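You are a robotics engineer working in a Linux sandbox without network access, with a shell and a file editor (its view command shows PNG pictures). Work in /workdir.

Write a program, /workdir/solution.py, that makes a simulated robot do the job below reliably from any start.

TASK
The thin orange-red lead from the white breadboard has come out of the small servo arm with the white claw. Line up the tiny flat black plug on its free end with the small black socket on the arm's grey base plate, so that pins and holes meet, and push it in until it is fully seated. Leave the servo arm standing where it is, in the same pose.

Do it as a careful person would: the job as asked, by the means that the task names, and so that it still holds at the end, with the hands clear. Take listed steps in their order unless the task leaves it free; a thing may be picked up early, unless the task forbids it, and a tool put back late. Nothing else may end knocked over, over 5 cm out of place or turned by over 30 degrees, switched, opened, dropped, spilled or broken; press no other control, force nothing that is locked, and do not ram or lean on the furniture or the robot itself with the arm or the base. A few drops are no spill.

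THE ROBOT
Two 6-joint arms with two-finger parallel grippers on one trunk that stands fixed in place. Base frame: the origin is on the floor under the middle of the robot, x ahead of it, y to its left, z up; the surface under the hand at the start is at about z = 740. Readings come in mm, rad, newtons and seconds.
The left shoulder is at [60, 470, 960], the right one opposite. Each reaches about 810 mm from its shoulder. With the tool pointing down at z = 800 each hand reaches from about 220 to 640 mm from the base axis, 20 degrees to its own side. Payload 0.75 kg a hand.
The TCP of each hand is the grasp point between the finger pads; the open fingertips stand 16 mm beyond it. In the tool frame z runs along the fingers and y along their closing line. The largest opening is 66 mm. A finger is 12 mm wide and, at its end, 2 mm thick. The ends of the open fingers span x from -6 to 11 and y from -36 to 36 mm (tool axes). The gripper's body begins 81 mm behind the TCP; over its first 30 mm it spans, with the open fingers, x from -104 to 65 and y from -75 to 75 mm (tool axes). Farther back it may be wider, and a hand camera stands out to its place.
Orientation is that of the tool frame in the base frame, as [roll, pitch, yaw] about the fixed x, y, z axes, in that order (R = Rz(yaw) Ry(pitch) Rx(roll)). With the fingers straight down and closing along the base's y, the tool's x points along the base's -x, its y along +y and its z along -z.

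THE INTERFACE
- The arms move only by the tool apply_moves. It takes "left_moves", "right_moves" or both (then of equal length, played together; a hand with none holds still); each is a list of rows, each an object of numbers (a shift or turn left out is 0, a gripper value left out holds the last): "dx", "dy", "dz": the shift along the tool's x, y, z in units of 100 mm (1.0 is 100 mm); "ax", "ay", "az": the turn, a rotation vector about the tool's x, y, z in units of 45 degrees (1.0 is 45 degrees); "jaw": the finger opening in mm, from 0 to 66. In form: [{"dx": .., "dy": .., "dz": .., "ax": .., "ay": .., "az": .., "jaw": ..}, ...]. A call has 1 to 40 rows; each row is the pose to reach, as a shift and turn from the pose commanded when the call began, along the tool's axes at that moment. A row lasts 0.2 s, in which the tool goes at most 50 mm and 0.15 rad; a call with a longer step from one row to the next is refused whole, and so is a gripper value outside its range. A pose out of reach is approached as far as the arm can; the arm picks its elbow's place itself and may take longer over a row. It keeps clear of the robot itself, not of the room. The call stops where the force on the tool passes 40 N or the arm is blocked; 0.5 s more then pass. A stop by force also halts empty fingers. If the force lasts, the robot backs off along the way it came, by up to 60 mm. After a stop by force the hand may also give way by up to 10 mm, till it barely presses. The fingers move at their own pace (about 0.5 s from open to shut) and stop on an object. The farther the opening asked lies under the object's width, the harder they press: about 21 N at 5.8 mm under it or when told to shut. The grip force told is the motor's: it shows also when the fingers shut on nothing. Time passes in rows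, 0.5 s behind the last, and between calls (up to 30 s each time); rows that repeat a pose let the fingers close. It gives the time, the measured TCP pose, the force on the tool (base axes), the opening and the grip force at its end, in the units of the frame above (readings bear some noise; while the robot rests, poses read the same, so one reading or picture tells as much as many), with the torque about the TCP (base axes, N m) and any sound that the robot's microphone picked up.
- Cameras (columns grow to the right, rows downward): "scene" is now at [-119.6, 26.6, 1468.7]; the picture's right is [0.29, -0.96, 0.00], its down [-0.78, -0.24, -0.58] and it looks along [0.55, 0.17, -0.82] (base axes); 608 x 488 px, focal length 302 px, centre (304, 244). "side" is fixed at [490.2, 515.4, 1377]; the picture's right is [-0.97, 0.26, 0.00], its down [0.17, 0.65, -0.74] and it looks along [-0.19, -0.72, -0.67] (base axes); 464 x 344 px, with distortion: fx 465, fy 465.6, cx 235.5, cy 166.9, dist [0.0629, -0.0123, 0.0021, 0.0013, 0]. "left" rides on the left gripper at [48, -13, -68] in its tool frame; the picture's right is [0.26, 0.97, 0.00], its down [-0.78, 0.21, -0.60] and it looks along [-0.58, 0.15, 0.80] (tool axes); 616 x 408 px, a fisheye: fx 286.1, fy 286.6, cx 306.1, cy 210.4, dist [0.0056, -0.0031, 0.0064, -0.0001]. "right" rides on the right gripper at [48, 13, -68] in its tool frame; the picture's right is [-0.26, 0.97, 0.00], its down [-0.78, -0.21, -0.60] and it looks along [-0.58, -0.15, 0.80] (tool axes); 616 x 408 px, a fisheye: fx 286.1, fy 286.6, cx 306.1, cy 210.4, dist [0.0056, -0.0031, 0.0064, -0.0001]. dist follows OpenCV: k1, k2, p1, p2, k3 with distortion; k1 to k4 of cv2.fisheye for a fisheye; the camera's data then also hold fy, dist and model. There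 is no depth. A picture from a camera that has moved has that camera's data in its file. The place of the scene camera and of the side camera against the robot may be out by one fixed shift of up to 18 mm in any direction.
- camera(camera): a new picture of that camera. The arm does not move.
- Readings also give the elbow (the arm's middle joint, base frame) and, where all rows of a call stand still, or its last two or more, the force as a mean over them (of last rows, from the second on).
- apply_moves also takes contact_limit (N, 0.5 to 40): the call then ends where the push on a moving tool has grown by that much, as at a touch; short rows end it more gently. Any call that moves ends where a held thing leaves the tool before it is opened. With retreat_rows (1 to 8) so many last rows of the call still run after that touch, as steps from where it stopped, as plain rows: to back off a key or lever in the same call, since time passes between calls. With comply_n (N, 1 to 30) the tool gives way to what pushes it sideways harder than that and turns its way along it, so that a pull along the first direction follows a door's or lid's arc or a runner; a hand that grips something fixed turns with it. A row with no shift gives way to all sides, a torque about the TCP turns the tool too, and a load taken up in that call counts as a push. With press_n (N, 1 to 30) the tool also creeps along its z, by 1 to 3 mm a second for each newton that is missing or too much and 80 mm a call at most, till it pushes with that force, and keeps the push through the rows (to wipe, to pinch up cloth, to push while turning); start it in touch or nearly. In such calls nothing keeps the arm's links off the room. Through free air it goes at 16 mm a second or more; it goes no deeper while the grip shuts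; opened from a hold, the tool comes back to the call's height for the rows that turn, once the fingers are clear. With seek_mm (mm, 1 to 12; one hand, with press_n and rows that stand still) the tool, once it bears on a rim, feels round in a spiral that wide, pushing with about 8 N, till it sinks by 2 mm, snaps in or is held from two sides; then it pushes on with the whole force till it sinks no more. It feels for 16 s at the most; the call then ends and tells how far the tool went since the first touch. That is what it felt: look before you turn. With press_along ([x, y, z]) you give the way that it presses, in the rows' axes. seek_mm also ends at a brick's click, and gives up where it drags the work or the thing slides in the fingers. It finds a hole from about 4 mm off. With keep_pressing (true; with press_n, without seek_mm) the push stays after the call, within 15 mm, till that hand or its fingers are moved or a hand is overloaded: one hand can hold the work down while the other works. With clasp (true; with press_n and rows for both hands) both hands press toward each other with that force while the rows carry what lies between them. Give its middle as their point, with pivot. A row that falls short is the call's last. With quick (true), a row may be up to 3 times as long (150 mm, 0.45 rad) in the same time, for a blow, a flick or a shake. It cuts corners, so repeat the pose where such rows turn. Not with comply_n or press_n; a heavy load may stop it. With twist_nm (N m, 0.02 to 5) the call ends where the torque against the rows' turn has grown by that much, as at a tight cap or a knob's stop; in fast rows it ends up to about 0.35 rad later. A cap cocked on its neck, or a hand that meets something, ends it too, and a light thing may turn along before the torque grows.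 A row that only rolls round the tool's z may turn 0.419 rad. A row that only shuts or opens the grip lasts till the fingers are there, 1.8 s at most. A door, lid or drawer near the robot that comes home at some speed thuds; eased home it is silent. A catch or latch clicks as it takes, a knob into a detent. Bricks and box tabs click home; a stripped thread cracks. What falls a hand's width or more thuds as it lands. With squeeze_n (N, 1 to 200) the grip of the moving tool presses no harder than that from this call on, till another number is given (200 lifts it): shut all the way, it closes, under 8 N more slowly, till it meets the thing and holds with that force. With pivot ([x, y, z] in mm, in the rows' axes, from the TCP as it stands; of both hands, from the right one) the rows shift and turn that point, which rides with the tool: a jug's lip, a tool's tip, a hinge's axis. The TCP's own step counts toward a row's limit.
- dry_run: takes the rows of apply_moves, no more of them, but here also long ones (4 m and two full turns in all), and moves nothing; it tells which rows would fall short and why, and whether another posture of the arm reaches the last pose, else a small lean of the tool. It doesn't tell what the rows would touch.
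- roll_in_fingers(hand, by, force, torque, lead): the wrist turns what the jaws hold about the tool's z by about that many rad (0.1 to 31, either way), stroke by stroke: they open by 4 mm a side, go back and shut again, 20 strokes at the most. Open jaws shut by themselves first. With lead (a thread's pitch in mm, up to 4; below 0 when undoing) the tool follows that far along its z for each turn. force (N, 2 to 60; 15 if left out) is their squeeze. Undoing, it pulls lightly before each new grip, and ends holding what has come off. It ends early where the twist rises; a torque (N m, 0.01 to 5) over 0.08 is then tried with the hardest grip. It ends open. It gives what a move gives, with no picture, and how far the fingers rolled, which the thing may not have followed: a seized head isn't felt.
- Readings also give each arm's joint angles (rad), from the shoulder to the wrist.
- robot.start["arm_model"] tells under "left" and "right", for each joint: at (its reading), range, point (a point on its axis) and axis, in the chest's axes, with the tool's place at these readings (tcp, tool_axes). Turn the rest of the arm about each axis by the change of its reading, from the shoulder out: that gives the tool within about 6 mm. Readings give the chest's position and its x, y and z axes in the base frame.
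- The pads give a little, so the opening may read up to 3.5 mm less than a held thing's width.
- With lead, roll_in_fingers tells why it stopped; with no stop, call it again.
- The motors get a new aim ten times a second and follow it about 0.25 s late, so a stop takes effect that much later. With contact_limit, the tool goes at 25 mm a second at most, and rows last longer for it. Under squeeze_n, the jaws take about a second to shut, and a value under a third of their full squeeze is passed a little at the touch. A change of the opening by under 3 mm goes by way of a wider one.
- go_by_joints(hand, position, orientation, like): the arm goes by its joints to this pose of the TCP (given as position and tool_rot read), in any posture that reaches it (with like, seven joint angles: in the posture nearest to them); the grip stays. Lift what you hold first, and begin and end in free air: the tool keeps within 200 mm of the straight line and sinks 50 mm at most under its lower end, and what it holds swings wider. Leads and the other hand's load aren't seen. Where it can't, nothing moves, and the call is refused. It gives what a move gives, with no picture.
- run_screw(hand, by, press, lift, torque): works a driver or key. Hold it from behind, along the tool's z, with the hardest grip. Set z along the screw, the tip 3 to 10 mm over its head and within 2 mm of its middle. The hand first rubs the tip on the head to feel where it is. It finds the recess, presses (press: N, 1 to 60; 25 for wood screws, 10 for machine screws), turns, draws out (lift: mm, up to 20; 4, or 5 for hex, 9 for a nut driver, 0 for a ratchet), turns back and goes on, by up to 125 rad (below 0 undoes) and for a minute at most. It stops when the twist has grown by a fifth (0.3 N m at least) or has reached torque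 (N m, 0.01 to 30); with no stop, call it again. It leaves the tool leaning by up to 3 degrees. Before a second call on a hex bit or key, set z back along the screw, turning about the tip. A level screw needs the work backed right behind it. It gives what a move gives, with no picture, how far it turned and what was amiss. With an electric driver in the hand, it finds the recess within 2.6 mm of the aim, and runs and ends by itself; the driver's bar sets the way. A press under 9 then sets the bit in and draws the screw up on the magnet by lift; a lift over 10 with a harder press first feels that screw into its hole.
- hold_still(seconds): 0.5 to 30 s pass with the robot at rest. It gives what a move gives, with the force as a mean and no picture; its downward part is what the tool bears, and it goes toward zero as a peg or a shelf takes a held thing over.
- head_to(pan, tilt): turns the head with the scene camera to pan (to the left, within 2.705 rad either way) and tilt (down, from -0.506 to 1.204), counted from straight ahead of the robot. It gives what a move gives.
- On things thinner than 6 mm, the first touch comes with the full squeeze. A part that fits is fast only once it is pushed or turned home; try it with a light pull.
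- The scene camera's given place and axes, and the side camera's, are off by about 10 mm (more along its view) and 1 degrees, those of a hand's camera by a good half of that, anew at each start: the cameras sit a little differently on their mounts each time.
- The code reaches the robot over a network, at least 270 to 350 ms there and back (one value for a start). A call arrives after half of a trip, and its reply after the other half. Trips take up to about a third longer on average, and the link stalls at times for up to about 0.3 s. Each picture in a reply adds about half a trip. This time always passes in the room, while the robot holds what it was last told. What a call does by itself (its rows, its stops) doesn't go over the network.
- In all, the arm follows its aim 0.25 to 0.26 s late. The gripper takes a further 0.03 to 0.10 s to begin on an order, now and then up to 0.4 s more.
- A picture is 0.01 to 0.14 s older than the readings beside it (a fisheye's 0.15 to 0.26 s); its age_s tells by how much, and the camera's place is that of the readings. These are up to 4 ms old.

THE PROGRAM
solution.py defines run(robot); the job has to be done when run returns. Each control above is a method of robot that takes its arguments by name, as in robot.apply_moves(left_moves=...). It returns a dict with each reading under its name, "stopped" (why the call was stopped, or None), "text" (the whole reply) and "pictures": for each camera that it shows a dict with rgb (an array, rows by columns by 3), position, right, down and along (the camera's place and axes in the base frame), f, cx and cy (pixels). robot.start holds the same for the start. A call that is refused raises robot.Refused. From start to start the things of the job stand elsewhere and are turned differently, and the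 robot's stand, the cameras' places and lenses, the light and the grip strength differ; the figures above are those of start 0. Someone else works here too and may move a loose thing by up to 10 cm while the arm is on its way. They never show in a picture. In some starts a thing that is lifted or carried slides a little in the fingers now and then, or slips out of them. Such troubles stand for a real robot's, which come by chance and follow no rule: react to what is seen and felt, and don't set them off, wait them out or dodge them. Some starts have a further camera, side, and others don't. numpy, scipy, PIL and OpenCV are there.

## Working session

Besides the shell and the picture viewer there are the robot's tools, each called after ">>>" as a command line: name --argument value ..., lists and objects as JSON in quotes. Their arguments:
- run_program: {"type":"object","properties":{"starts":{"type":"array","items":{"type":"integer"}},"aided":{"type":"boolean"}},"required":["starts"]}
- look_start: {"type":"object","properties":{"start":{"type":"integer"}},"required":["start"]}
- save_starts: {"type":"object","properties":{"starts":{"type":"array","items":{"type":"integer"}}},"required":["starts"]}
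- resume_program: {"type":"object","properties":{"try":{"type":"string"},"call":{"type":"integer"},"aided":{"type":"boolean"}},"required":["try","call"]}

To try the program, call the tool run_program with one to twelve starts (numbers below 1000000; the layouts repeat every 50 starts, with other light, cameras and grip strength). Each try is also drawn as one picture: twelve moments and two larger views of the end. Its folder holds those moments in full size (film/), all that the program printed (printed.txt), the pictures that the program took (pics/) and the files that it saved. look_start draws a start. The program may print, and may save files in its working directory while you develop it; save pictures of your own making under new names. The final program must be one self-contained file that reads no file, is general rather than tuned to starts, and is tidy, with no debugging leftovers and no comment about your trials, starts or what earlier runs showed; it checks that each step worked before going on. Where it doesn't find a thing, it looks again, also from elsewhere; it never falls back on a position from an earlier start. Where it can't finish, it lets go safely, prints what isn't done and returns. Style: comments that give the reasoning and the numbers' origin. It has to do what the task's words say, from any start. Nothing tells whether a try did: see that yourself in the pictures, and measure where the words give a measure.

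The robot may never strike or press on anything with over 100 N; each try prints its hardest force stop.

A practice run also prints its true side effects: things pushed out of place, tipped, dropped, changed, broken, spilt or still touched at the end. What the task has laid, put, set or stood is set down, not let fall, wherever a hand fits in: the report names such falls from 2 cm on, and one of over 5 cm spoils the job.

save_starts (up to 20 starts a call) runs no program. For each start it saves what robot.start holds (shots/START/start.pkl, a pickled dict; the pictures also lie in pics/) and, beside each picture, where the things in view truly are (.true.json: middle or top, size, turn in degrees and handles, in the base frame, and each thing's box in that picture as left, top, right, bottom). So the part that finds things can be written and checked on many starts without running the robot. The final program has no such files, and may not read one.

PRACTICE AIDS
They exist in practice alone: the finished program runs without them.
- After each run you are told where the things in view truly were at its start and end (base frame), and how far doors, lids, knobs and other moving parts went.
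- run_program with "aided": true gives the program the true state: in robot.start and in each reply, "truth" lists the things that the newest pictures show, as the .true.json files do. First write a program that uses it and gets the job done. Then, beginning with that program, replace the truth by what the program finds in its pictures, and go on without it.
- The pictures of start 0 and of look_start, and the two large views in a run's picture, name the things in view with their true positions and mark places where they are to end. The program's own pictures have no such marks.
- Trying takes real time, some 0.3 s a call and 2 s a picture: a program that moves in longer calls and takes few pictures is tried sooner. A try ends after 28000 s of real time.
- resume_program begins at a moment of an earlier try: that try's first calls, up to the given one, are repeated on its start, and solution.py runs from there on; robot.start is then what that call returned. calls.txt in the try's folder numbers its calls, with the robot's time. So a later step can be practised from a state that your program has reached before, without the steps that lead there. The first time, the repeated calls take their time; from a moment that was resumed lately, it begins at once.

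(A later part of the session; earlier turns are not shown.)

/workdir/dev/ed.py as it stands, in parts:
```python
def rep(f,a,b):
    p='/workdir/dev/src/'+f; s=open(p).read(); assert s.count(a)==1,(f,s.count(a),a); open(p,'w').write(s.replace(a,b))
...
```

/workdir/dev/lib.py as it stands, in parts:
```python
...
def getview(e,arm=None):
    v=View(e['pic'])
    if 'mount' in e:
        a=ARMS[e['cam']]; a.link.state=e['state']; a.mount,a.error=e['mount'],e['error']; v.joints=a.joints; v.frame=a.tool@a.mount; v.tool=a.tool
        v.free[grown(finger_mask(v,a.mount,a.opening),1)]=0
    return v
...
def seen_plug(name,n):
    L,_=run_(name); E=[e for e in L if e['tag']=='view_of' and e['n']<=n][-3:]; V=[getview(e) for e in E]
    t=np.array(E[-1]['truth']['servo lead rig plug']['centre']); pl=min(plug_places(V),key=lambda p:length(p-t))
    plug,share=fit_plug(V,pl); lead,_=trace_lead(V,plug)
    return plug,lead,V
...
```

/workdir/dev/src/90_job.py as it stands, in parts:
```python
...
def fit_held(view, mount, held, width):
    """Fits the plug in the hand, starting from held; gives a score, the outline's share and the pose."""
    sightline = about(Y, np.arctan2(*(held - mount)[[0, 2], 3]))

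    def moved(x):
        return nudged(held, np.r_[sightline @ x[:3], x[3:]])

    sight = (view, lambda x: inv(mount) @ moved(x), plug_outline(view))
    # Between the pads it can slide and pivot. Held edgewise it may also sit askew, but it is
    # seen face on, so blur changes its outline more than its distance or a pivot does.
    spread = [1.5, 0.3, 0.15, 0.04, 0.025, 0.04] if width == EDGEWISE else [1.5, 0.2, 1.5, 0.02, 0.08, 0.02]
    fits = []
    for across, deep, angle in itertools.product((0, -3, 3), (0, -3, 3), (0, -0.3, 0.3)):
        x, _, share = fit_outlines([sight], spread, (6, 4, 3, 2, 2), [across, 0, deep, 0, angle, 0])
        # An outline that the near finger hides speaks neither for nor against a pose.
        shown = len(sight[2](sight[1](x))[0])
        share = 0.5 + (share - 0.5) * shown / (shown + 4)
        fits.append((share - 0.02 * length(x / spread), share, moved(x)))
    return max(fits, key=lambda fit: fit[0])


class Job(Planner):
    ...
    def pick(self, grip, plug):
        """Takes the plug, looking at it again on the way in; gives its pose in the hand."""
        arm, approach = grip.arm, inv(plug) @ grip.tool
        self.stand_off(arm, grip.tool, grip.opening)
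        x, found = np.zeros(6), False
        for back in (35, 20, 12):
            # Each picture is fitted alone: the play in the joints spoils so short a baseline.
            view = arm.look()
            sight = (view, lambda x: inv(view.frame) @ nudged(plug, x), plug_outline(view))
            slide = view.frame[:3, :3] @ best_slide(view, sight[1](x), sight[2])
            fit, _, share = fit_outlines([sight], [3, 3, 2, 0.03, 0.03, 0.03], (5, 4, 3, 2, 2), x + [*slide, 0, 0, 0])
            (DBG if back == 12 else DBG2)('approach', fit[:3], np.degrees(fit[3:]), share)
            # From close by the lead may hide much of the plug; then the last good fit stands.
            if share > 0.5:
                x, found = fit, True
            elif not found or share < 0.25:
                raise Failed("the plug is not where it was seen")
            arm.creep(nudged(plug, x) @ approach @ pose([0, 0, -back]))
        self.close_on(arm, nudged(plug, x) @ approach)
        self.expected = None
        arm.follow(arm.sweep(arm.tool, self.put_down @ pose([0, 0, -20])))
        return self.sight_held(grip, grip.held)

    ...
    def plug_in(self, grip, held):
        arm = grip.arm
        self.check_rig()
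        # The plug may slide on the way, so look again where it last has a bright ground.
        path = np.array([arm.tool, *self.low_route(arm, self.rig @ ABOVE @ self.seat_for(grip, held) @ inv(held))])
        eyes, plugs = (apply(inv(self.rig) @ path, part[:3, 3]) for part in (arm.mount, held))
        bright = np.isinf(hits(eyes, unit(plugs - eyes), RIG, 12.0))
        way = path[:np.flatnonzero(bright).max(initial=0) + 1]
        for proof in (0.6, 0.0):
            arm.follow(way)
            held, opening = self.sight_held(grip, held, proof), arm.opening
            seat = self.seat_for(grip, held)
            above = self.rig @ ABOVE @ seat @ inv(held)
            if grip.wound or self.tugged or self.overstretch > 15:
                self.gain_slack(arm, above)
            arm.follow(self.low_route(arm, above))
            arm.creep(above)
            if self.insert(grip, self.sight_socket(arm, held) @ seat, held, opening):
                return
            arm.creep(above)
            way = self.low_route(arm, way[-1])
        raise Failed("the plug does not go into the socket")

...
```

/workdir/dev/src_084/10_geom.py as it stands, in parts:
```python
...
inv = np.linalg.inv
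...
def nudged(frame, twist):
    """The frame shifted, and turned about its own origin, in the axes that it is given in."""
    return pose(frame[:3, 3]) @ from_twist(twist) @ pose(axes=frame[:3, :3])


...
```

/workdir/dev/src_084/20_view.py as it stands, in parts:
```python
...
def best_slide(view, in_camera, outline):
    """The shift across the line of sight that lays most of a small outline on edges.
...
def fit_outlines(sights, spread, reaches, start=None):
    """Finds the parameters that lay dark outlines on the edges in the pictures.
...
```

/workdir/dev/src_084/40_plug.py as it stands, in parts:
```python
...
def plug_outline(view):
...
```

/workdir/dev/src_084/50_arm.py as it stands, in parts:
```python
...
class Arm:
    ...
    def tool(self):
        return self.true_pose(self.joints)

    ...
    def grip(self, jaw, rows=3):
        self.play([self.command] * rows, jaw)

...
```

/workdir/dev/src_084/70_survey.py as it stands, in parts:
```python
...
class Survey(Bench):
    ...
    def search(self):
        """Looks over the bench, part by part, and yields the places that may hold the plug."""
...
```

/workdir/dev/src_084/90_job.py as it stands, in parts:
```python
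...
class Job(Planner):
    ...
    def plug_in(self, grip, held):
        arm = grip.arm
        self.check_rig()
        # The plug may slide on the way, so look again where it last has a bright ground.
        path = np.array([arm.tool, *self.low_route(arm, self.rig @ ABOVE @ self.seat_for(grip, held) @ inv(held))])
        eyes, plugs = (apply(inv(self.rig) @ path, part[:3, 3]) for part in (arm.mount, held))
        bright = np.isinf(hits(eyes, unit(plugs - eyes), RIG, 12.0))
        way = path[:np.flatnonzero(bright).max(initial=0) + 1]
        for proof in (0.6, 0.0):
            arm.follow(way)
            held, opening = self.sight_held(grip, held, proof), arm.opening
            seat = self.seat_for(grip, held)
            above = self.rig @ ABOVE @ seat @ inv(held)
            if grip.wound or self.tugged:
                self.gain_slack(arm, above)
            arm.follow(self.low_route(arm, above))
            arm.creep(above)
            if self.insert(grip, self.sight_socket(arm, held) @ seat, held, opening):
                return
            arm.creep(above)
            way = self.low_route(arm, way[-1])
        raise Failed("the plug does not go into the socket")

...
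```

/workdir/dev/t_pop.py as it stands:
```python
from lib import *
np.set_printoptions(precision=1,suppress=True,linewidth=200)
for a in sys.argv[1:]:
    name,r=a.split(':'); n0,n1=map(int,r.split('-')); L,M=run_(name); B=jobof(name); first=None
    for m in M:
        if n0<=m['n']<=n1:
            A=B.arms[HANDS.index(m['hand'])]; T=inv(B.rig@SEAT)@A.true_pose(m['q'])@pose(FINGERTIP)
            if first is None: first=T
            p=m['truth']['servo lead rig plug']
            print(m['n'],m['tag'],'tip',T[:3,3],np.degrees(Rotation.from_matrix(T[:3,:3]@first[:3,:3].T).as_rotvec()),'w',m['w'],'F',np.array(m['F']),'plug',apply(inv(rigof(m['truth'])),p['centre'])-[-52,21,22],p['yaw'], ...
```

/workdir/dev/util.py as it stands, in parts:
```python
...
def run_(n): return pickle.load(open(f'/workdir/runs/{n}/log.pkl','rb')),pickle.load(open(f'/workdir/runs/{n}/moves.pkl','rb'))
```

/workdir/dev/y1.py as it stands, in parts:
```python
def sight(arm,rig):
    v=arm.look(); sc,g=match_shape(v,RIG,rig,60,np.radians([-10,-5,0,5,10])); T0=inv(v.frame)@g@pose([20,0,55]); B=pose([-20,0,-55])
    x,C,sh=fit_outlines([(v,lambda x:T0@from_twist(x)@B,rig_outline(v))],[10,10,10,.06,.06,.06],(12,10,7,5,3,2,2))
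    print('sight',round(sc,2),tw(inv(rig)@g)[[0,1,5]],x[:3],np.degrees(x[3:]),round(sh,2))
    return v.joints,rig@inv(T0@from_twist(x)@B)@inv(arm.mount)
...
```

```bash
cd /workdir/runs; for r in 085_start901 085_start981 084_start833; do echo == $r; grep -v "ins \|moved\|approach\|cyan\|seat" $r/detail.txt | cut -c1-170; done; cd /workdir/dev; python t_pop.py 085_start901:100-150 | cut -c1-130 | sed 's/creep tip//'
```

```text
== 085_start901
40 arch -6.304579811381603 [393.5  65.7 745. ] yaw -50 tilt 1 TRUE [390.0, 66.0, 746.0] inrig [-82.3 160.9   6. ] yaw -50.0 tilt 0
45 aim [0. 0. 0.] 1.0099170082493831
57 lead 0.2 1.0
57 dragged 3.3842156307347437 left [-58.87 200.38] -25.0
76 arch -7.652997509263889 [327.6 300.8 745.4] yaw -120 tilt 4 TRUE [325.0, 301.0, 746.0] inrig [-230.6  354.4    6. ] yaw -120.0 tilt 4
93 held 11.4 [-0.5   0.14  0.29] [ -1.96 -17.08   4.9 ] 0.8571428571428572
93 held [333.4 312.9 759.3] yaw -122 tilt 20 TRUE [330.0, 312.0, 760.0] inrig [-230.   366.5   20. ] yaw -121.0 tilt 1
97 held 11.4 [ 0.08 -0.02 -0.1 ] [0.8  4.04 0.99] 0.9151785714285714
97 held [360.6 -43.6 766. ] yaw -30 tilt 11 TRUE [358.0, -44.0, 765.0] inrig [-70.7  46.9  25. ] yaw -26.0 tilt 25
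98 slack 11.97346035205542
101 socket [-0.84 -0.18  0.63] [-0.12  0.29  0.18] 0.9090909090909091
101 hover [-59.   20.8  27.3] yaw -0 tilt 0 TRUE [360.0, -74.0, 767.0] inrig [-57.6  19.9  27. ] yaw -20.0 tilt 16
207 held 11.4 [-0.02 -0.08 -0.06] [ 1.67  0.93 -0.7 ] 0.8321428571428571
207 held [360.5 -47.  771.4] yaw -30 tilt 10 TRUE [357.0, -47.0, 771.0] inrig [-70.5  43.8  31. ] yaw -27.0 tilt 37
208 slack 11.97144816887233
211 socket [-0.6  -0.37  0.48] [-0.25  0.29  0.05] 0.849624060150376
211 hover [-57.4  20.3  30.7] yaw -0 tilt 1 TRUE [361.0, -74.0, 771.0] inrig [-56.7  20.2  31. ] yaw -22.0 tilt 27
339 arch -8.271774584466062 [327.7 302.6 745.4] yaw -116 tilt 15 TRUE [325.0, 303.0, 746.0] inrig [-231.3  356.3    6. ] yaw -116.0 tilt 16
356 held 11.4 [-0.16  0.2  -0.02] [-0.56 -0.61  1.27] 0.9175084175084176
356 held [332.5 312.  762.4] yaw -117 tilt 12 TRUE [330.0, 312.0, 763.0] inrig [-230.   366.5   23. ] yaw -115.0 tilt 16
359 held 11.4 [0.12 0.05 0.18] [ 0.3  -1.37  0.15] 0.9237891737891738
359 held [360.9 -41.8 767.2] yaw -26 tilt 10 TRUE [357.0, -42.0, 767.0] inrig [-72.4  48.4  27. ] yaw -22.0 tilt 15
360 slack 11.972746880962074
363 socket [-1.04 -0.3   0.37] [-0.06  0.1   0.28] 0.7720588235294118
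363 hover [-57.2  20.4  29.4] yaw -0 tilt 0 TRUE [359.0, -74.0, 770.0] inrig [-58.6  19.5  30. ] yaw -19.0 tilt 6
== 085_start981
40 arch -6.542877014609064 [472.9 125.9 746.6] yaw 2 tilt 4 TRUE [477.0, 129.0, 746.0] inrig [-165.5  -39.3    6. ] yaw 1.0 tilt 3
57 held 11.6 [-0.43 -0.07 -0.17] [ 1.14 -1.12 -3.36] 0.9032258064516128
57 held [457.9 123.6 759.5] yaw 3 tilt 9 TRUE [463.0, 127.0, 759.0] inrig [-160.6  -52.5   19. ] yaw 7.0 tilt 3
60 held 11.2 [0.46 0.31 0.24] [-2.19 -1.64  2.  ] 0.9043778801843319
60 held [493.   39.9 767.1] yaw -64 tilt 25 TRUE [498.0, 42.0, 765.0] inrig [-84.7  -0.6  25. ] yaw -61.0 tilt 33
63 socket [0.06 0.55 2.23] [0.04 0.19 0.33] 0.75
63 hover [-58.1  20.1  28.7] yaw 6 tilt 0 TRUE [513.0, 11.0, 769.0] inrig [-57.5  20.5  29. ] yaw -93.0 tilt 8
== 084_start833
39 arch -6.689555701921125 [282.3  59.9 745.8] yaw 165 tilt 1 TRUE [286.0, 57.0, 746.0] inrig [-67.8 147.2   6. ] yaw 165.0 tilt 0
58 held 2.2 [ 0.72 -0.19 -0.49] [ 0.51 -0.2  -0.3 ] 0.8453947368421053
58 held [282.5  52.4 760.2] yaw 150 tilt 14 TRUE [286.0, 49.0, 760.0] inrig [-70.3 139.6  20. ] yaw 151.0 tilt 16
61 held 2.2 [ 0.11 -0.06 -0.06] [ 0.21 -1.06  0.2 ] 0.8529411764705882
61 held [313.1 -21.9 770.4] yaw 67 tilt 17 TRUE [317.0, -24.0, 771.0] inrig [-63.4  60.6  31. ] yaw 68.0 tilt 23
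64 socket [-0.14  0.78  1.73] [-0.2  -0.35 -0.24] 0.7540983606557377
64 hover [-57.8  21.3  29.7] yaw 0 tilt 0 TRUE [334.0, -58.0, 772.0] inrig [-57.7  23.   32. ] yaw 18.0 tilt 6
100  [-6.6 -0.5  6.8] [0. 0. 0.] w 11.4 F [  8.6 -21.8  -7.3] plug [-5.6 -1.1  5. ] -20.0 16
102  [-3.2  1.7  5.1] [-0.1  0.5 -0. ] w 11.4 F [-9.5 21.6  3.7] plug [-2.7  2.2  3. ] -20.0 16
103  [-1.1  1.2  4. ] [-0.   0.2  0.1] w 11.4 F [-8.2 22.   3.9] plug [-0.1  1.1  2. ] -20.0 16
104  [0.5 0.5 5.8] [-0.2 -0.1  0.3] w 11.4 F [-6.4 15.9  1.1] plug [1.2 0.6 4. ] -20.0 16
105  [ 1.  -0.7  5.2] [-0.6 -0.5  0.1] w 11.4 F [ 2.3 -7.5  4.1] plug [ 1.6 -0.4  3. ] -20.0 15
106  [-0.4 -0.2  1.9] [-0.5 -0.   0.1] w 11.4 F [-8.  18.   4.4] plug [0.3 0.2 0. ] -20.0 16
107  [0.1 1.1 2.3] [ 0.1 -0.1  0.2] w 11.4 F [-6.8 19.5  2.9] plug [0.9 1.5 0. ] -20.0 16
108  [ 1.5 -0.8  3. ] [-0.8 -0.5  0.5] w 11.4 F [1.  0.1 3.4] plug [ 2.  -1.3  1. ] -20.0 15
109  [ 1.  -0.6  1.8] [-0.6 -0.4  0.5] w 11.4 F [-1.6  6.5  5.7] plug [ 1.6 -0.4  0. ] -20.0 15
110  [ 0.7 -0.4  1.5] [-0.4 -0.3  0. ] w 11.4 F [ 0.5 -1.7  8. ] plug [ 1.6 -0.4 -1. ] -20.0 15
111  [ 0.6 -0.3  1.4] [-0.3 -0.4 -0. ] w 11.4 F [ 4.3 -9.2  9.4] plug [ 1.6 -0.4 -1. ] -20.0 15
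112  [0.4 1.4 4.3] [-0.2  0.3 -0.1] w 11.2 F [-1.9  2.1 -7.5] plug [0.9 1.5 2. ] -20.0 16
113  [1.9 2.2 2.7] [ 0.1 -0.1  0.1] w 11.2 F [-8.3 19.4  4.1] plug [2.7 2.2 1. ] -20.0 16
114  [3.3 0.4 2.9] [-0.  -0.3  0.2] w 11.2 F [-9.8 22.8  5.4] plug [4.4 0.7 1. ] -20.0 15
115  [ 2.9 -0.8  3.2] [-0.4 -0.2  0.4] w 11.2 F [  9.6 -20.3  -8.4] plug [ 3.8 -0.6  1. ] -20.0 15
116  [ 2.5 -1.7  3.4] [-0.5 -0.2  0.2] w 11.2 F [  7.  -15.7  -4.7] plug [ 3.3 -1.9  2. ] -21.0 15
117  [ 2.6 -1.1  1.7] [-0.4 -0.3  0.1] w 11.2 F [-3.1  7.   6.4] plug [ 2.9 -0.9  0. ] -21.0 15
118  [ 2.8 -0.8  1.8] [-0.3 -0.4  0.1] w 11.2 F [-2.9  5.8  5. ] plug [ 3.8 -0.6  0. ] -21.0 15
119  [ 2.9 -0.7  1.4] [-0.3 -0.3 -0. ] w 11.2 F [-0.7 -2.   9. ] plug [ 3.8 -0.6 -1. ] -21.0 15
120  [ 2.8 -0.6  1.4] [-0.3 -0.3  0.1] w 11.2 F [-0.4  2.6 10.1] plug [ 3.8 -0.6 -1. ] -21.0 15
121  [-0.3 -1.4  7.3] [-0.4 -0.2  0.2] w 11.2 F [  9.  -20.1  -8.6] plug [ 1.1 -1.7  6. ] -21.0 15
122  [-0.9 -0.8  6.6] [-0.5 -0.5 -0. ] w 11.2 F [ 10.5 -22.5  -6.3] plug [-0.2 -1.1  5. ] -21.0 15
123  [-3.   0.4  2.1] [-0.4 -0.1  0.6] w 11.2 F [-0.2  3.5  4.1] plug [-1.9  0.4  0. ] -20.0 16
124  [-3.9 -0.   2. ] [-0.2  0.3  0.1] w 11.2 F [-4.1  6.9 -3. ] plug [-2.9 -0.   0. ] -21.0 16
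125  [-2.  -0.9  2.5] [-0.5 -0.4 -0.1] w 11.4 F [ 2.6 -7.7 -1.1] plug [-1.6 -0.6  0. ] -21.0 15
126  [-2.4 -0.2  2. ] [-0.5 -0.3  0.4] w 11.4 F [-6.1 14.2  3.8] plug [-1.6 -0.6  0. ] -20.0 15
127  [-2.6  0.7  1.7] [-0.2 -0.1  0.2] w 11.4 F [-8.  19.6  6.2] plug [-1.9  0.4  0. ] -21.0 16
128  [-2.8 -0.4  1.5] [-0.3 -0.1  0.2] w 11.4 F [-0.1  0.4  9.3] plug [-1.6 -0.6 -1. ] -21.0 16
129  [-2.7 -0.5  1.5] [-0.4 -0.1  0.2] w 11.4 F [-0.4  0.4  9.6] plug [-1.6 -0.6 -1. ] -21.0 16
130  [3.6 0.8 5.1] [0.1 0.2 0. ] w 11.4 F [-10.9  22.8   3.9] plug [4.4 0.7 3. ] -21.0 16
131  [ 6.8 -1.7  6.9] [-0.6 -0.6  0.2] w 11.4 F [-3.9  7.5  4.6] plug [ 7.4 -1.3  5. ] -21.0 15
132  [ 5.4 -0.5  5.2] [-0.5 -0.3  0.1] w 11.4 F [ 1.9 -5.   2.2] plug [ 6.1 -0.7  3. ] -21.0 15
133  [4.4 0.2 2.4] [-0.2  0.1  0.2] w 11.4 F [-7.3 18.2  5.4] plug [ 4.8 -0.2  1. ] -21.0 16
134  [5.4 0.3 2.8] [-0.1 -0.2  0.2] w 11.4 F [-8.5 20.3  5.1] plug [5.7 0.2 1. ] -21.0 16
135  [ 6.5 -0.4  2.3] [-0.4 -0.5  0.2] w 11.4 F [-0.9  0.9  3.9] plug [ 7.  -0.4  0. ] -21.0 15
136  [ 5.9 -0.9  1.8] [-0.6 -0.3  0.2] w 11.4 F [-2.5  9.   4.1] plug [ 6.1 -0.7  0. ] -21.0 15
137  [ 5.5 -0.6  1.5] [-0.5 -0.2  0.1] w 11.4 F [ 4.2 -8.8  8.4] plug [ 6.1 -0.7 -1. ] -21.0 15
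138  [ 5.7 -0.4  1.3] [-0.4 -0.3  0.1] w 11.4 F [ 4.1 -8.2  9. ] plug [ 6.1 -0.7 -1. ] -21.0 15
139  [-4.7 -0.2  8.5] [-0.5 -0.4 -0. ] w 11.4 F [  9.3 -23.1  -6.5] plug [-3.8 -0.4  6. ] -21.0 15
140  [-6.4 -0.7  6.1] [-0.5 -0.2  0.1] w 11.4 F [-3.4 10.7  4.1] plug [-5.6 -1.1  4. ] -21.0 15
141  [-7.   0.4  2.5] [-0.1  0.   0.2] w 11.4 F [-9.5 21.6  4.1] plug [-6.4  0.7  0. ] -21.0 16
142  [-4.1 -1.3  3.6] [-0.5 -0.6 -0.4] w 11.4 F [-3.6  8.1  3.5] plug [-3.4 -1.3  1. ] -21.0 15
143  [-5.7 -0.4  2. ] [-0.3  0.1  0.3] w 11.4 F [-8.9 20.8  4.3] plug [-5.1  0.2  0. ] -21.0 16
144  [-4.2 -0.7  3.1] [-0.5 -0.4  0.3] w 11.4 F [ 2.2 -5.8  1.4] plug [-3.8 -0.4  1. ] -21.0 15
145  [-4.  -1.1  1.9] [-0.5 -0.6  0. ] w 11.4 F [-0.6 -0.2  5.2] plug [-3.4 -1.3  0. ] -21.0 15
146  [-4.1 -0.6  1.6] [-0.4 -0.4  0. ] w 11.4 F [ 1.7 -3.4  8.6] plug [-3.8 -0.4 -1. ] -21.0 15
147  [-3.9 -0.1  1.5] [-0.2 -0.6  0. ] w 11.4 F [ 2.  -1.9  8.3] plug [-2.9 -0.  -1. ] -21.0 15
148  [-0.4  0.7  6.1] [-0.2 -0.1  0. ] w 11.4 F [-8.9 19.7  0.6] plug [0.3 0.2 4. ] -21.0 16
149  [ 1.1 -0.5  4.5] [-0.5 -0.5  0. ] w 11.4 F [-6.9 18.3  3.8] plug [ 1.6 -0.4  2. ] -21.0 15
150  [-0.8  0.6  2.8] [-0.1  0.2  0.2] w 11.4 F [ 2.8 -7.2 -2.8] plug [0.3 0.2 1. ] -21.0 16
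```

```bash
cd /workdir/dev; python - <<'EOF'
s=open('src_084/90_job.py').read().replace('if grip.wound or self.tugged:','if grip.wound or self.tugged or self.overstretch > 15:')
open('src/90_job.py','w').write(s)
EOF
cat > t_ap.py <<'EOF'
import glob,re,numpy as np
rows=[]
for f in sorted(glob.glob('/workdir/runs/0[5-9]*/detail.txt')):
    name=f.split('/')[3]
    if int(name[:3])<58: continue
    cur=None
    for l in open(f):
        w=l.split()
        if len(w)<2: continue
        if w[1]=='arch':
            t=re.findall(r'tilt (\d+)',l); cur=dict(name=name[-8:],est=int(t[0]),true=int(t[-1])) if len(t)>1 else None
        elif cur is not None and w[1]=='approach': cur['rot']=np.array(re.findall(r'\[([^\]]*)\]',l)[1].split(),float)
        elif cur is not None and w[1]=='held' and 'yaw' not in l: cur['w']=float(w[2]); cur.setdefault('h',[]).append(float(re.findall(r'\[([^\]]*)\]',l)[1].split()[1]))
        elif cur is not None and w[1]=='hover':
            t=re.findall(r'tilt (\d+)',l); cur['hov']=(int(t[0]),int(t[-1])); rows.append(cur); cur=None
for r in rows:
    if r['w']>6 and 'rot' in r: print(r['name'],'seen',r['est'],'true',r['true'],'approach',r['rot'].round(1),'held',r['h'],'hover',r['hov'])
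F=[r for r in rows if r['w']<6 and 'rot' in r]
print(len(F),np.bincount([min(r['hov'][1],12) for r in F]),np.percentile([np.hypot(*r['rot'][:2]) for r in F],[50,90]))
print([(r['name'],r['true'],r['rot'].round().tolist(),r['h'],r['hov']) for r in F if r['hov'][1]-r['hov'][0]>4])
EOF
python t_ap.py
```

```text
start520 seen 1 true 0 approach [-3.1  1.   0.2] held [-1.13, -1.18] hover (1, 5)
start535 seen 3 true 2 approach [ 0.1 -0.2  0.1] held [1.58, 0.55] hover (0, 1)
start535 seen 13 true 13 approach [-1.8  2.1  0.7] held [-0.79, -0.14] hover (0, 5)
start542 seen 55 true 56 approach [ 1.  -1.   0.4] held [-0.95, 0.49] hover (3, 2)
start601 seen 3 true 1 approach [-2.4  1.  -0. ] held [-0.53, -0.32] hover (0, 5)
start602 seen 1 true 0 approach [-5.8 -1.5  0.6] held [-0.01, 0.07] hover (0, 5)
start603 seen 2 true 2 approach [ 0.7 -1.5 -0.3] held [-0.58, -0.11] hover (0, 2)
start608 seen 1 true 0 approach [ 1.8  1.2 -0.3] held [-0.37, 0.92] hover (1, 1)
start610 seen 0 true 1 approach [ 2.  -5.2  0.6] held [-0.22, -0.63] hover (0, 7)
start614 seen 1 true 0 approach [-3.9  0.   0.8] held [-0.67, 0.15] hover (0, 4)
start618 seen 2 true 0 approach [-2.2 -4.1  0.6] held [-4.03, -1.55] hover (0, 9)
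rt521183 seen 0 true 0 approach [ 0.4  3.7 -0.6] held [-1.32, -0.32] hover (1, 4)
rt521183 seen 28 true 28 approach [-3.4  0.8 -0.5] held [-3.18, -1.52] hover (0, 11)
rt521183 seen 14 true 14 approach [-1.2 -0.4  0.2] held [0.85, 0.14] hover (0, 2)
start733 seen 0 true 0 approach [ 0.6  3.  -0.8] held [-0.28, 0.13] hover (0, 18)
start735 seen 3 true 3 approach [1.1 4.3 0.9] held [0.01, 0.68] hover (0, 5)
start740 seen 2 true 2 approach [-1.2  3.5 -0.8] held [-0.74, -0.84] hover (1, 4)
start783 seen 1 true 0 approach [1.4 2.8 0.1] held [-0.69, -0.85] hover (0, 5)
start810 seen 1 true 1 approach [ 2.1 -3.1  0.2] held [-0.52, -0.11] hover (0, 5)
start829 seen 1 true 0 approach [-0.8  0.4 -0.2] held [0.5, 0.25] hover (1, 0)
start831 seen 4 true 3 approach [-0.3 -2.6 -0.5] held [-0.02, -0.76] hover (0, 8)
start881 seen 5 true 3 approach [-1.2 -2.2 -1.4] held [-0.53, -0.58] hover (0, 8)
start901 seen 4 true 4 approach [-3.   1.1  0.6] held [-17.08, 4.04] hover (0, 16)
start901 seen 15 true 16 approach [-2.6  1.1 -0.6] held [-0.61, -1.37] hover (0, 6)
start981 seen 4 true 3 approach [ 0.3 -4.1  0.3] held [-1.12, -1.64] hover (0, 8)
55 [ 6 21 12  7  4  1  2  0  0  0  0  0  2] [1.00439036 1.98718937]
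[('start707', 9, [1.0, -0.0, -0.0], [0.21, -1.28], (1, 15)), ('start731', 23, [-0.0, -0.0, -1.0], [14.86, -0.33], (0, 17)), ('start833', 0, [1.0, -1.0, -0.0], [-0.2, -1.06], (0, 6))]
```

```bash
cd /workdir/dev; cat > t_ap2.py <<'EOF'
from lib import *; import re
np.set_printoptions(precision=1,suppress=True,linewidth=220)
for name in ('064_start520','067_start602','067_start608','067_start610','068_start614','068_start618','083_start783','084_start810','084_start831','085_start981','084_start833','084_start821','085_start910'):
    L,M=run_(name); n=int(re.search(r'^(\d+) arch',open(f'/workdir/runs/{name}/detail.txt').read(),re.M)[1])
    plug,lead,V=seen_plug(name,n); E=[e for e in L if e['tag']=='pick' and e['n']>n][:3]; s=name[-3:]+' t%d '%E[-1]['truth']['servo lead rig plug']['tilt']
    for prior in (0.03,0.015,0.008):
        x=np.zeros(6)
        for e in E:
            view=getview(e); sight=(view, lambda x: inv(view.frame) @ nudged(plug, x), plug_outline(view))
            slide=view.frame[:3,:3]@best_slide(view,sight[1](x),sight[2])
            x,_,share=fit_outlines([sight],[3,3,2]+[prior]*3,(5,4,3,2,2),x+[*slide,0,0,0])
        R=view.tool[:3,:3]; s+=f"| {x[:3]@R} {np.degrees(x[3:])@R} {share:.2f} "
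    print(s)
EOF
python t_ap2.py
```

```text
520 t0 | [ 0.3 -0.5 -1.6] [-0.4 -3.3 -0. ] 0.97 | [ 0.2 -0.5 -1.5] [-0.  -0.6 -0.1] 0.97 | [ 0.2 -0.5 -1.4] [ 0.  -0.2 -0.1] 0.97 
602 t4 | [-0.8 -0.3 -1.6] [-1.2 -6.   0. ] 0.98 | [-1.1 -0.2 -1. ] [-0.2 -2.3  0.4] 0.98 | [-1.2 -0.2 -0.9] [-0.1 -0.6  0.2] 0.98 
608 t0 | [-0.4 -0.2 -0. ] [1.4 1.3 1. ] 0.98 | [-0.1 -0.2 -0.7] [0.7 1.1 0.7] 0.98 | [-0.  -0.2 -1. ] [0.2 0.  0.2] 0.98 
610 t8 | [-3.   1.5  0.8] [ 0.6 -5.5 -1.3] 0.98 | [-2.9  1.3 -0.2] [ 1.  -0.9 -0.3] 0.86 | [-2.9  1.3 -0.4] [ 0.4 -0.2 -0.1] 0.84 
614 t0 | [ 0.3 -1.6 -1.8] [-0.4 -3.9 -0.7] 0.98 | [ 0.1 -1.5 -1.2] [ 0.2 -2.  -0.3] 0.98 | [-0.1 -1.4 -1. ] [ 0.2 -0.7 -0.2] 0.98 
618 t2 | [ 1.7 -0.6 -2.7] [-0.3 -4.6 -0.6] 0.98 | [ 1.5 -0.5 -2.1] [ 0.3 -2.1 -0.1] 0.98 | [ 1.4 -0.5 -2. ] [ 0.3 -0.7 -0.1] 0.98 
783 t0 | [ 1.  -0.1 -2.1] [ 0.1 -3.1 -0.2] 0.98 | [ 0.8  0.  -1.6] [ 0.1 -1.6 -0.1] 0.98 | [ 0.7  0.1 -1.3] [ 0.1 -0.6 -0. ] 0.98 
810 t1 | [-1.1 -0.4 -0.8] [-0.2 -3.8 -0.1] 0.98 | [-1.3 -0.3 -0.4] [ 0.  -1.   0.1] 0.98 | [-1.4 -0.3 -0.4] [ 0.  -0.3  0.1] 0.98 
831 t3 | [ 0.6  1.3 -0.7] [ 0.6 -2.6  0. ] 0.98 | [ 0.5  1.3 -0.5] [ 0.5 -0.7 -0.1] 0.98 | [ 0.5  1.3 -0.5] [ 0.2 -0.2 -0.1] 0.98 
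981 t3 | [ 0.2 -0.3 -1.6] [-0.4 -4.1 -0.1] 0.98 | [ 0.1 -0.3 -1.2] [ 0.2 -1.3  0.1] 0.98 | [ 0.  -0.3 -1.2] [ 0.1 -0.4  0. ] 0.98 
833 t0 | [-0.4  0.3  0.9] [ 0.5 -1.2 -0.2] 0.98 | [-0.5  0.2  1.4] [ 0.6 -0.5 -0.1] 0.98 | [-0.7  0.2  2.2] [ 0.4 -0.2 -0. ] 0.98 
821 t0 | [-1.8  0.1  2.2] [ 0.4 -0.3  1.2] 0.98 | [-1.7  0.1  2.1] [ 0.4 -0.1  1. ] 0.98 | [-1.6  0.   1.7] [ 0.3 -0.   0.6] 0.98 
910 t1 | [-1.3 -0.4  1.8] [-0.2  0.7 -0. ] 0.94 | [-1.2 -0.4  1.6] [-0.2  0.2  0.1] 0.94 | [-1.2 -0.4  1.5] [-0.1  0.1  0. ] 0.94 
```

```bash
cd /workdir/dev; python - <<'EOF'
from ed import *
rep('90_job.py','''            fit, _, share = fit_outlines([sight], [3, 3, 2, 0.03, 0.03, 0.03], (5, 4, 3, 2, 2), x + [*slide, 0, 0, 0])
''','''            # It corrects the place rather than the turn, which three views have told better.
            fit, _, share = fit_outlines([sight], [3, 3, 2, 0.01, 0.01, 0.01], (5, 4, 3, 2, 2), x + [*slide, 0, 0, 0])
''')
rep('90_job.py','[1.5, 0.3, 0.15, 0.04, 0.025, 0.04]','[1.5, 0.3, 0.15, 0.04, 0.015, 0.04]')
EOF
./mk.sh
```

```text
1930 ../solution.py
```

>>> run_program --starts '[1020,1002,1018,1031,1001]' --aided true

```text
start 1020: the program ran to its end; ended at 195 s after 92 calls; force stops 0; side effects: none; picture: runs/086_start1020/film.png
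truly, at the start (base frame, mm): servo lead rig plug middle [358.0, 179.0, 746.0], turned -106.0 degrees; servo claw rig middle [423.0, -28.0, 765.0], turned 26.0 degrees; claw turntable middle [425.0, -31.0, 815.0], turned to -0.0 degrees (shut -75.0, open 75.0); claw boom middle [469.0, -16.0, 826.0], turned to -0.0 degrees (shut -25.0, open 50.0); claw wrist middle [516.0, 10.0, 815.0], turned to 0.0 degrees (shut -75.0, open 75.0); claw finger middle [557.0, 14.0, 828.0], turned to 17.5 degrees (shut 0.0, open 35.0); claw thumb middle [539.0, 50.0, 828.0], turned to 17.5 degrees (shut 0.0, open 35.0); pan knob middle [474.0, 319.0, 769.0], turned to 0.0 degrees (shut -150.0, open 150.0); roll knob middle [494.0, 294.0, 769.0], turned to -0.0 degrees (shut -150.0, open 150.0); tilt knob middle [513.0, 269.0, 769.0], turned to -50.0 degrees (shut -150.0, open 150.0); knob board middle [522.0, 287.0, 760.0], turned -52.0 degrees; crocodile clip middle [550.0, 362.0, 800.0], turned -142.0 degrees; claw wire middle [566.0, 344.0, 798.0]; servo lead middle [560.0, 247.0, 758.0]; roll wire middle [553.0, 366.0, 793.0]; pan wire middle [555.0, 365.0, 794.0]
truly, at the end (base frame, mm): servo lead rig plug middle [367.0, -31.0, 762.0], turned 19.0 degrees; servo claw rig middle [423.0, -28.0, 765.0], turned 26.0 degrees; crocodile clip middle [540.0, 344.0, 800.0], turned -154.0 degrees; stripboard middle [475.0, -595.0, 748.0], turned -84.0 degrees; weight disc middle [598.0, 363.0, 768.0], turned -102.0 degrees; knob board middle [500.0, 275.0, 760.0], turned -62.0 degrees; pliers middle [557.0, -615.0, 748.0], turned -94.0 degrees; breadboard middle [625.0, 335.0, 806.0], turned -154.0 degrees; crocodile clip middle [582.0, 259.0, 793.0], turned -154.0 degrees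; fibreboard base plate middle [632.0, 451.0, 742.0], turned -113.0 degrees; test cube middle [650.0, -335.0, 748.0], turned -78.0 degrees; screw dish middle [680.0, -410.0, 753.0], turned -90.0 degrees; servo lead middle [492.0, 143.0, 771.0]; pen middle [730.0, -550.0, 745.0], turned -80.0 degrees
truly, parts that move: claw turntable turns from -75 (shut) to 75 (open) degrees: -0 at the start, -0 to -0 on the way, -0 at the end; claw boom turns from -25 (shut) to 50 (open) degrees: -0 at the start, -0.2 to -0 on the way, -0.2 at the end; claw wrist turns from -75 (shut) to 75 (open) degrees: 0 at the start, 0 to 0.1 on the way, 0.1 at the end; claw finger turns from 0 (shut) to 35 (open) degrees: 17.5 at the start, 17.5 to 17.5 on the way, 17.5 at the end; claw thumb turns from 0 (shut) to 35 (open) degrees: 17.5 at the start, 17.5 to 17.5 on the way, 17.5 at the end; pan knob turns from -150 (shut) to 150 (open) degrees: 0 at the start, 0 to 0 on the way, -0 at the end; roll knob turns from -150 (shut) to 150 (open) degrees: -0 at the start, -0 to -0 on the way, -0 at the end; tilt knob turns from -150 (shut) to 150 (open) degrees: -50 at the start, -50 to -50 on the way, -50 at the end
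stored s.pkl 31
[41] [358.5 181.7 745.1] yaw -105 tilt 1 46 grip 1.4 left w12 lean 45 open 28
   wound 0.00 est 468
  [70] ['heard: snap']
ins 0 2 0 [ 0.3 -0.2  0.3 -0.  -0.1 -0.1] 11.2
END 92 194.5 TRUE [367.0, -31.0, 762.0] inrig [-51.6  21.9  22. ] yaw 19.0 tilt 0

start 1002: the program ran to its end; ended at 180 s after 92 calls; force stops 0; side effects: none; picture: runs/086_start1002/film.png
truly, at the start (base frame, mm): servo lead rig plug middle [413.0, 40.0, 746.0], turned -84.0 degrees; servo claw rig middle [391.0, -72.0, 765.0], turned -109.0 degrees; claw thumb middle [365.0, -210.0, 828.0], turned to 17.5 degrees (shut 0.0, open 35.0); claw finger middle [328.0, -197.0, 828.0], turned to 17.5 degrees (shut 0.0, open 35.0); claw boom middle [367.0, -113.0, 826.0], turned to -0.0 degrees (shut -25.0, open 50.0); claw wrist middle [353.0, -165.0, 815.0], turned to 0.0 degrees (shut -75.0, open 75.0); claw turntable middle [388.0, -71.0, 815.0], turned to -0.0 degrees (shut -75.0, open 75.0); pan knob middle [524.0, 219.0, 769.0], turned to 0.0 degrees (shut -150.0, open 150.0); knob board middle [572.0, 187.0, 760.0], turned -52.0 degrees; servo lead middle [607.0, 139.0, 759.0]; crocodile clip middle [600.0, 262.0, 800.0], turned -142.0 degrees; claw wire middle [616.0, 244.0, 798.0]; roll wire middle [603.0, 266.0, 793.0]; pan wire middle [605.0, 265.0, 794.0]; crocodile clip middle [658.0, 188.0, 793.0], turned -142.0 degrees; tilt wire middle [649.0, 230.0, 801.0]
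truly, at the end (base frame, mm): servo lead rig plug middle [427.0, -29.0, 762.0], turned -103.0 degrees; servo claw rig middle [391.0, -72.0, 765.0], turned -108.0 degrees; claw thumb middle [366.0, -209.0, 828.0], turned to 17.5 degrees (shut 0.0, open 35.0); claw finger middle [328.0, -197.0, 828.0], turned to 17.5 degrees (shut 0.0, open 35.0); claw wrist middle [353.0, -165.0, 815.0], turned to 0.0 degrees (shut -75.0, open 75.0); stripboard middle [525.0, -695.0, 748.0], turned -84.0 degrees; claw boom middle [367.0, -113.0, 826.0], turned to -0.1 degrees (shut -25.0, open 50.0); test cube middle [700.0, -435.0, 748.0], turned -78.0 degrees; pliers middle [607.0, -715.0, 748.0], turned -94.0 degrees; weight disc middle [648.0, 263.0, 768.0], turned -102.0 degrees; breadboard middle [684.0, 271.0, 806.0], turned -142.0 degrees; fibreboard base plate middle [682.0, 351.0, 742.0], turned -113.0 degrees; knob board middle [572.0, 187.0, 760.0], turned -52.0 degrees; screw dish middle [730.0, -510.0, 753.0], turned -90.0 degrees; claw turntable middle [387.0, -70.0, 815.0], turned to 0.0 degrees (shut -75.0, open 75.0)
truly, parts that move: claw thumb turns from 0 (shut) to 35 (open) degrees: 17.5 at the start, 17.5 to 17.5 on the way, 17.5 at the end; claw finger turns from 0 (shut) to 35 (open) degrees: 17.5 at the start, 17.5 to 17.5 on the way, 17.5 at the end; claw boom turns from -25 (shut) to 50 (open) degrees: -0 at the start, -0.1 to -0 on the way, -0.1 at the end; claw wrist turns from -75 (shut) to 75 (open) degrees: 0 at the start, 0 to 0 on the way, 0 at the end; claw turntable turns from -75 (shut) to 75 (open) degrees: -0 at the start, -0 to -0 on the way, 0 at the end; pan knob turns from -150 (shut) to 150 (open) degrees: 0 at the start, 0 to 0 on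 the way, 0 at the end; claw knob turns from -150 (shut) to 150 (open) degrees: 0 at the start, 0 to 0 on the way, 0 at the end; tilt knob turns from -150 (shut) to 150 (open) degrees: -50 at the start, -50 to -50 on the way, -50 at the end
stored s.pkl 32
[42] [411.4  38.5 745.6] yaw -84 tilt 1 46 grip 1.1 left w12 lean 44 open 28
   wound 0.00 est 364
  [70] ['heard: snap']
ins 0 2 0 [-0.9 -1.7  0.5  0.1 -0.1 -0.3] 11.3
END 92 179.5 TRUE [427.0, -29.0, 762.0] inrig [-52.  21.  22.] yaw -103.0 tilt 0

start 1018: the program ran to its end; ended at 176 s after 89 calls; force stops 0; side effects: none; picture: runs/086_start1018/film.png
truly, at the start (base frame, mm): servo lead rig plug middle [480.0, 31.0, 746.0], turned -28.0 degrees; servo claw rig middle [484.0, -141.0, 765.0], turned -49.0 degrees; claw boom middle [507.0, -182.0, 826.0], turned to -0.0 degrees (shut -25.0, open 50.0); claw turntable middle [481.0, -143.0, 815.0], turned to -0.0 degrees (shut -75.0, open 75.0); claw finger middle [559.0, -259.0, 828.0], turned to 17.5 degrees (shut 0.0, open 35.0); claw wrist middle [545.0, -221.0, 815.0], turned to 0.0 degrees (shut -75.0, open 75.0); claw thumb middle [589.0, -233.0, 828.0], turned to 17.5 degrees (shut 0.0, open 35.0)
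truly, at the end (base frame, mm): servo lead rig plug middle [465.0, -88.0, 762.0], turned -46.0 degrees; servo claw rig middle [484.0, -141.0, 765.0], turned -49.0 degrees; claw finger middle [560.0, -258.0, 828.0], turned to 17.5 degrees (shut 0.0, open 35.0); claw wrist middle [545.0, -220.0, 815.0], turned to 0.1 degrees (shut -75.0, open 75.0); stripboard middle [575.0, -645.0, 748.0], turned -84.0 degrees; claw boom middle [507.0, -182.0, 826.0], turned to -0.2 degrees (shut -25.0, open 50.0); claw thumb middle [590.0, -232.0, 828.0], turned to 17.5 degrees (shut 0.0, open 35.0); crocodile clip middle [649.0, 310.0, 800.0], turned -147.0 degrees; roll wire middle [653.0, 313.0, 793.0]; pan wire middle [654.0, 312.0, 794.0]; claw wire middle [665.0, 292.0, 798.0]; claw turntable middle [481.0, -143.0, 815.0], turned to 0.0 degrees (shut -75.0, open 75.0); tilt knob middle [612.0, 218.0, 769.0], turned to -50.0 degrees (shut -150.0, open 150.0); pliers middle [657.0, -666.0, 748.0], turned -94.0 degrees; knob board middle [621.0, 236.0, 760.0], turned -52.0 degrees; tilt wire middle [697.0, 276.0, 803.0]
truly, parts that move: claw boom turns from -25 (shut) to 50 (open) degrees: -0 at the start, -0.2 to -0 on the way, -0.2 at the end; claw turntable turns from -75 (shut) to 75 (open) degrees: -0 at the start, -0 to -0 on the way, 0 at the end; claw finger turns from 0 (shut) to 35 (open) degrees: 17.5 at the start, 17.5 to 17.5 on the way, 17.5 at the end; claw wrist turns from -75 (shut) to 75 (open) degrees: 0 at the start, 0 to 0.1 on the way, 0.1 at the end; claw thumb turns from 0 (shut) to 35 (open) degrees: 17.5 at the start, 17.5 to 17.5 on the way, 17.5 at the end; pan knob turns from -150 (shut) to 150 (open) degrees: 0 at the start, 0 to 0 on the way,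 0 at the end; roll knob turns from -150 (shut) to 150 (open) degrees: -0 at the start, -0 to -0 on the way, -0 at the end; tilt knob turns from -150 (shut) to 150 (open) degrees: -50 at the start, -50 to -50 on the way, -50 at the end
stored s.pkl 29
[39] [486.7  34.  746.2] yaw -27 tilt 3 46 grip 3.3 left w12 lean 34 open 28
   wound 0.10 est 478
slack 10.67
  [67] ['heard: snap']
ins 0 3 0 [-0.3  0.   0.2 -0.1  0.1  0.2] 11.5
END 89 176.0 TRUE [465.0, -88.0, 762.0] inrig [-52.5  20.4  22. ] yaw -46.0 tilt 0

start 1031: the program ran to its end; ended at 186 s after 89 calls; force stops 0; side effects: none; picture: runs/086_start1031/film.png
truly, at the start (base frame, mm): servo lead rig plug middle [477.0, 129.0, 746.0], turned 1.0 degrees; servo claw rig middle [481.0, -41.0, 765.0], turned -102.0 degrees; claw finger middle [432.0, -172.0, 828.0], turned to 17.5 degrees (shut 0.0, open 35.0); claw wrist middle [454.0, -138.0, 815.0], turned to 0.0 degrees (shut -75.0, open 75.0); claw thumb middle [471.0, -181.0, 828.0], turned to 17.5 degrees (shut 0.0, open 35.0); claw boom middle [462.0, -85.0, 826.0], turned to -0.0 degrees (shut -25.0, open 50.0); claw turntable middle [477.0, -40.0, 815.0], turned to -0.0 degrees (shut -75.0, open 75.0); roll knob middle [544.0, 294.0, 769.0], turned to -0.0 degrees (shut -150.0, open 150.0); tilt knob middle [563.0, 269.0, 769.0], turned to -50.0 degrees (shut -150.0, open 150.0); pan knob middle [524.0, 319.0, 769.0], turned to 0.0 degrees (shut -150.0, open 150.0); claw knob middle [583.0, 244.0, 769.0], turned to 0.0 degrees (shut -150.0, open 150.0); knob board middle [572.0, 287.0, 760.0], turned -52.0 degrees; servo lead middle [603.0, 248.0, 761.0]; crocodile clip middle [600.0, 362.0, 800.0], turned -142.0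 degrees; claw wire middle [616.0, 344.0, 798.0]; roll wire middle [603.0, 366.0, 793.0]
truly, at the end (base frame, mm): servo lead rig plug middle [513.0, 5.0, 762.0], turned -95.0 degrees; servo claw rig middle [481.0, -41.0, 765.0], turned -102.0 degrees; crocodile clip middle [600.0, 362.0, 800.0], turned -142.0 degrees; stripboard middle [525.0, -595.0, 748.0], turned -84.0 degrees; pan wire middle [605.0, 365.0, 794.0]; claw finger middle [432.0, -172.0, 828.0], turned to 17.5 degrees (shut 0.0, open 35.0); claw thumb middle [471.0, -181.0, 828.0], turned to 17.5 degrees (shut 0.0, open 35.0); pliers middle [607.0, -616.0, 748.0], turned -94.0 degrees; knob board middle [572.0, 287.0, 760.0], turned -52.0 degrees; weight disc middle [649.0, 363.0, 768.0], turned -102.0 degrees; breadboard middle [684.0, 371.0, 806.0], turned -142.0 degrees; claw wrist middle [454.0, -138.0, 815.0], turned to 0.0 degrees (shut -75.0, open 75.0); crocodile clip middle [659.0, 288.0, 793.0], turned -142.0 degrees; fibreboard base plate middle [682.0, 451.0, 742.0], turned -113.0 degrees; test cube middle [700.0, -335.0, 748.0], turned -78.0 degrees; claw boom middle [462.0, -85.0, 826.0], turned to -0.1 degrees (shut -25.0, open 50.0)
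truly, parts that move: claw finger turns from 0 (shut) to 35 (open) degrees: 17.5 at the start, 17.5 to 17.5 on the way, 17.5 at the end; claw wrist turns from -75 (shut) to 75 (open) degrees: 0 at the start, 0 to 0 on the way, 0 at the end; claw thumb turns from 0 (shut) to 35 (open) degrees: 17.5 at the start, 17.5 to 17.5 on the way, 17.5 at the end; claw boom turns from -25 (shut) to 50 (open) degrees: -0 at the start, -0.1 to -0 on the way, -0.1 at the end; claw turntable turns from -75 (shut) to 75 (open) degrees: -0 at the start, -0 to -0 on the way, -0 at the end; roll knob turns from -150 (shut) to 150 (open) degrees: -0 at the start, -0 to -0 on the way, -0 at the end; tilt knob turns from -150 (shut) to 150 (open) degrees: -50 at the start, -50 to -50 on the way, -50 at the end; pan knob turns from -150 (shut) to 150 (open) degrees: 0 at the start, 0 to 0 on the way, 0 at the end
stored s.pkl 29
[39] [471.8 125.4 747.4] yaw 3 tilt 4 46 grip 2.6 left w12 lean 44 open 28
   wound 0.00 est 378
  [67] ['heard: snap']
ins 0 2 0 [-0.6 -0.6  1.6 -0.1  0.2 -0.2] 11.5
END 89 186.3 TRUE [513.0, 5.0, 762.0] inrig [-51.6  21.7  22. ] yaw -95.0 tilt 0

start 1001: the program ran to its end; ended at 268 s after 129 calls; force stops 0; side effects: none; picture: runs/086_start1001/film.png
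truly, at the start (base frame, mm): servo lead rig plug middle [390.0, 66.0, 746.0], turned -50.0 degrees; servo claw rig middle [406.0, -114.0, 765.0], turned -22.0 degrees; claw boom middle [446.0, -140.0, 826.0], turned to -0.0 degrees (shut -25.0, open 50.0); claw turntable middle [405.0, -117.0, 815.0], turned to -0.0 degrees (shut -75.0, open 75.0); claw wrist middle [497.0, -157.0, 815.0], turned to 0.0 degrees (shut -75.0, open 75.0); claw finger middle [528.0, -183.0, 828.0], turned to 17.5 degrees (shut 0.0, open 35.0); claw thumb middle [542.0, -147.0, 828.0], turned to 17.5 degrees (shut 0.0, open 35.0); pan knob middle [524.0, 269.0, 769.0], turned to 0.0 degrees (shut -150.0, open 150.0); roll knob middle [544.0, 244.0, 769.0], turned to -0.0 degrees (shut -150.0, open 150.0); tilt knob middle [563.0, 219.0, 769.0], turned to -50.0 degrees (shut -150.0, open 150.0); servo lead middle [572.0, 186.0, 763.0]; claw knob middle [583.0, 194.0, 769.0], turned to 0.0 degrees (shut -150.0, open 150.0)
truly, at the end (base frame, mm): servo lead rig plug middle [365.0, -75.0, 762.0], turned -28.0 degrees; servo claw rig middle [406.0, -114.0, 765.0], turned -22.0 degrees; crocodile clip middle [576.0, 287.0, 800.0], turned -157.0 degrees; stripboard middle [525.0, -645.0, 748.0], turned -84.0 degrees; roll wire middle [580.0, 290.0, 793.0]; pan wire middle [582.0, 289.0, 794.0]; claw wire middle [587.0, 266.0, 798.0]; claw finger middle [527.0, -183.0, 828.0], turned to 17.5 degrees (shut 0.0, open 35.0); claw boom middle [446.0, -140.0, 826.0], turned to -0.2 degrees (shut -25.0, open 50.0); tilt knob middle [518.0, 207.0, 769.0], turned to -50.0 degrees (shut -150.0, open 150.0); knob board middle [531.0, 222.0, 760.0], turned -66.0 degrees; claw wrist middle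 [497.0, -157.0, 815.0], turned to 0.1 degrees (shut -75.0, open 75.0); timer chip middle [637.0, 268.0, 804.0], turned -157.0 degrees; pliers middle [607.0, -666.0, 748.0], turned -94.0 degrees; tilt wire middle [615.0, 244.0, 801.0]; weight disc middle [649.0, 313.0, 768.0], turned -102.0 degrees
truly, parts that move: claw boom turns from -25 (shut) to 50 (open) degrees: -0 at the start, -0.2 to -0 on the way, -0.2 at the end; claw turntable turns from -75 (shut) to 75 (open) degrees: -0 at the start, -0 to -0 on the way, -0 at the end; claw wrist turns from -75 (shut) to 75 (open) degrees: 0 at the start, 0 to 0.1 on the way, 0.1 at the end; claw finger turns from 0 (shut) to 35 (open) degrees: 17.5 at the start, 17.5 to 17.5 on the way, 17.5 at the end; claw thumb turns from 0 (shut) to 35 (open) degrees: 17.5 at the start, 17.5 to 17.5 on the way, 17.5 at the end; pan knob turns from -150 (shut) to 150 (open) degrees: 0 at the start, 0 to 0 on the way, 0 at the end; roll knob turns from -150 (shut) to 150 (open) degrees: -0 at the start, -0 to -0 on the way, 0 at the end; tilt knob turns from -150 (shut) to 150 (open) degrees: -50 at the start, -50 to -50 on the way, -50 at the end
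stored s.pkl 32
[42] [394.3  65.  745.1] yaw -50 tilt 1 44 grip 3.5 left w12 lean 41 open 20
   wound 0.00 est 484
aim [0. 1. 0.] 1.02
lead 0.8 1.0
dragged 3.4 left [-59.2 196.4] -25.0
[78] [327.3 285.8 745. ] yaw -118 tilt 1 28 grip 0.7 left w12 lean 45 open 28
   wound 0.00 est 484
slack 11.97
  [107] ['heard: snap']
ins 0 3 0 [-1.   0.   0.9  0.3  0.2 -0.4] 11.4
END 129 267.8 TRUE [365.0, -75.0, 762.0] inrig [-52.6  20.8  22. ] yaw -28.0 tilt 0
```

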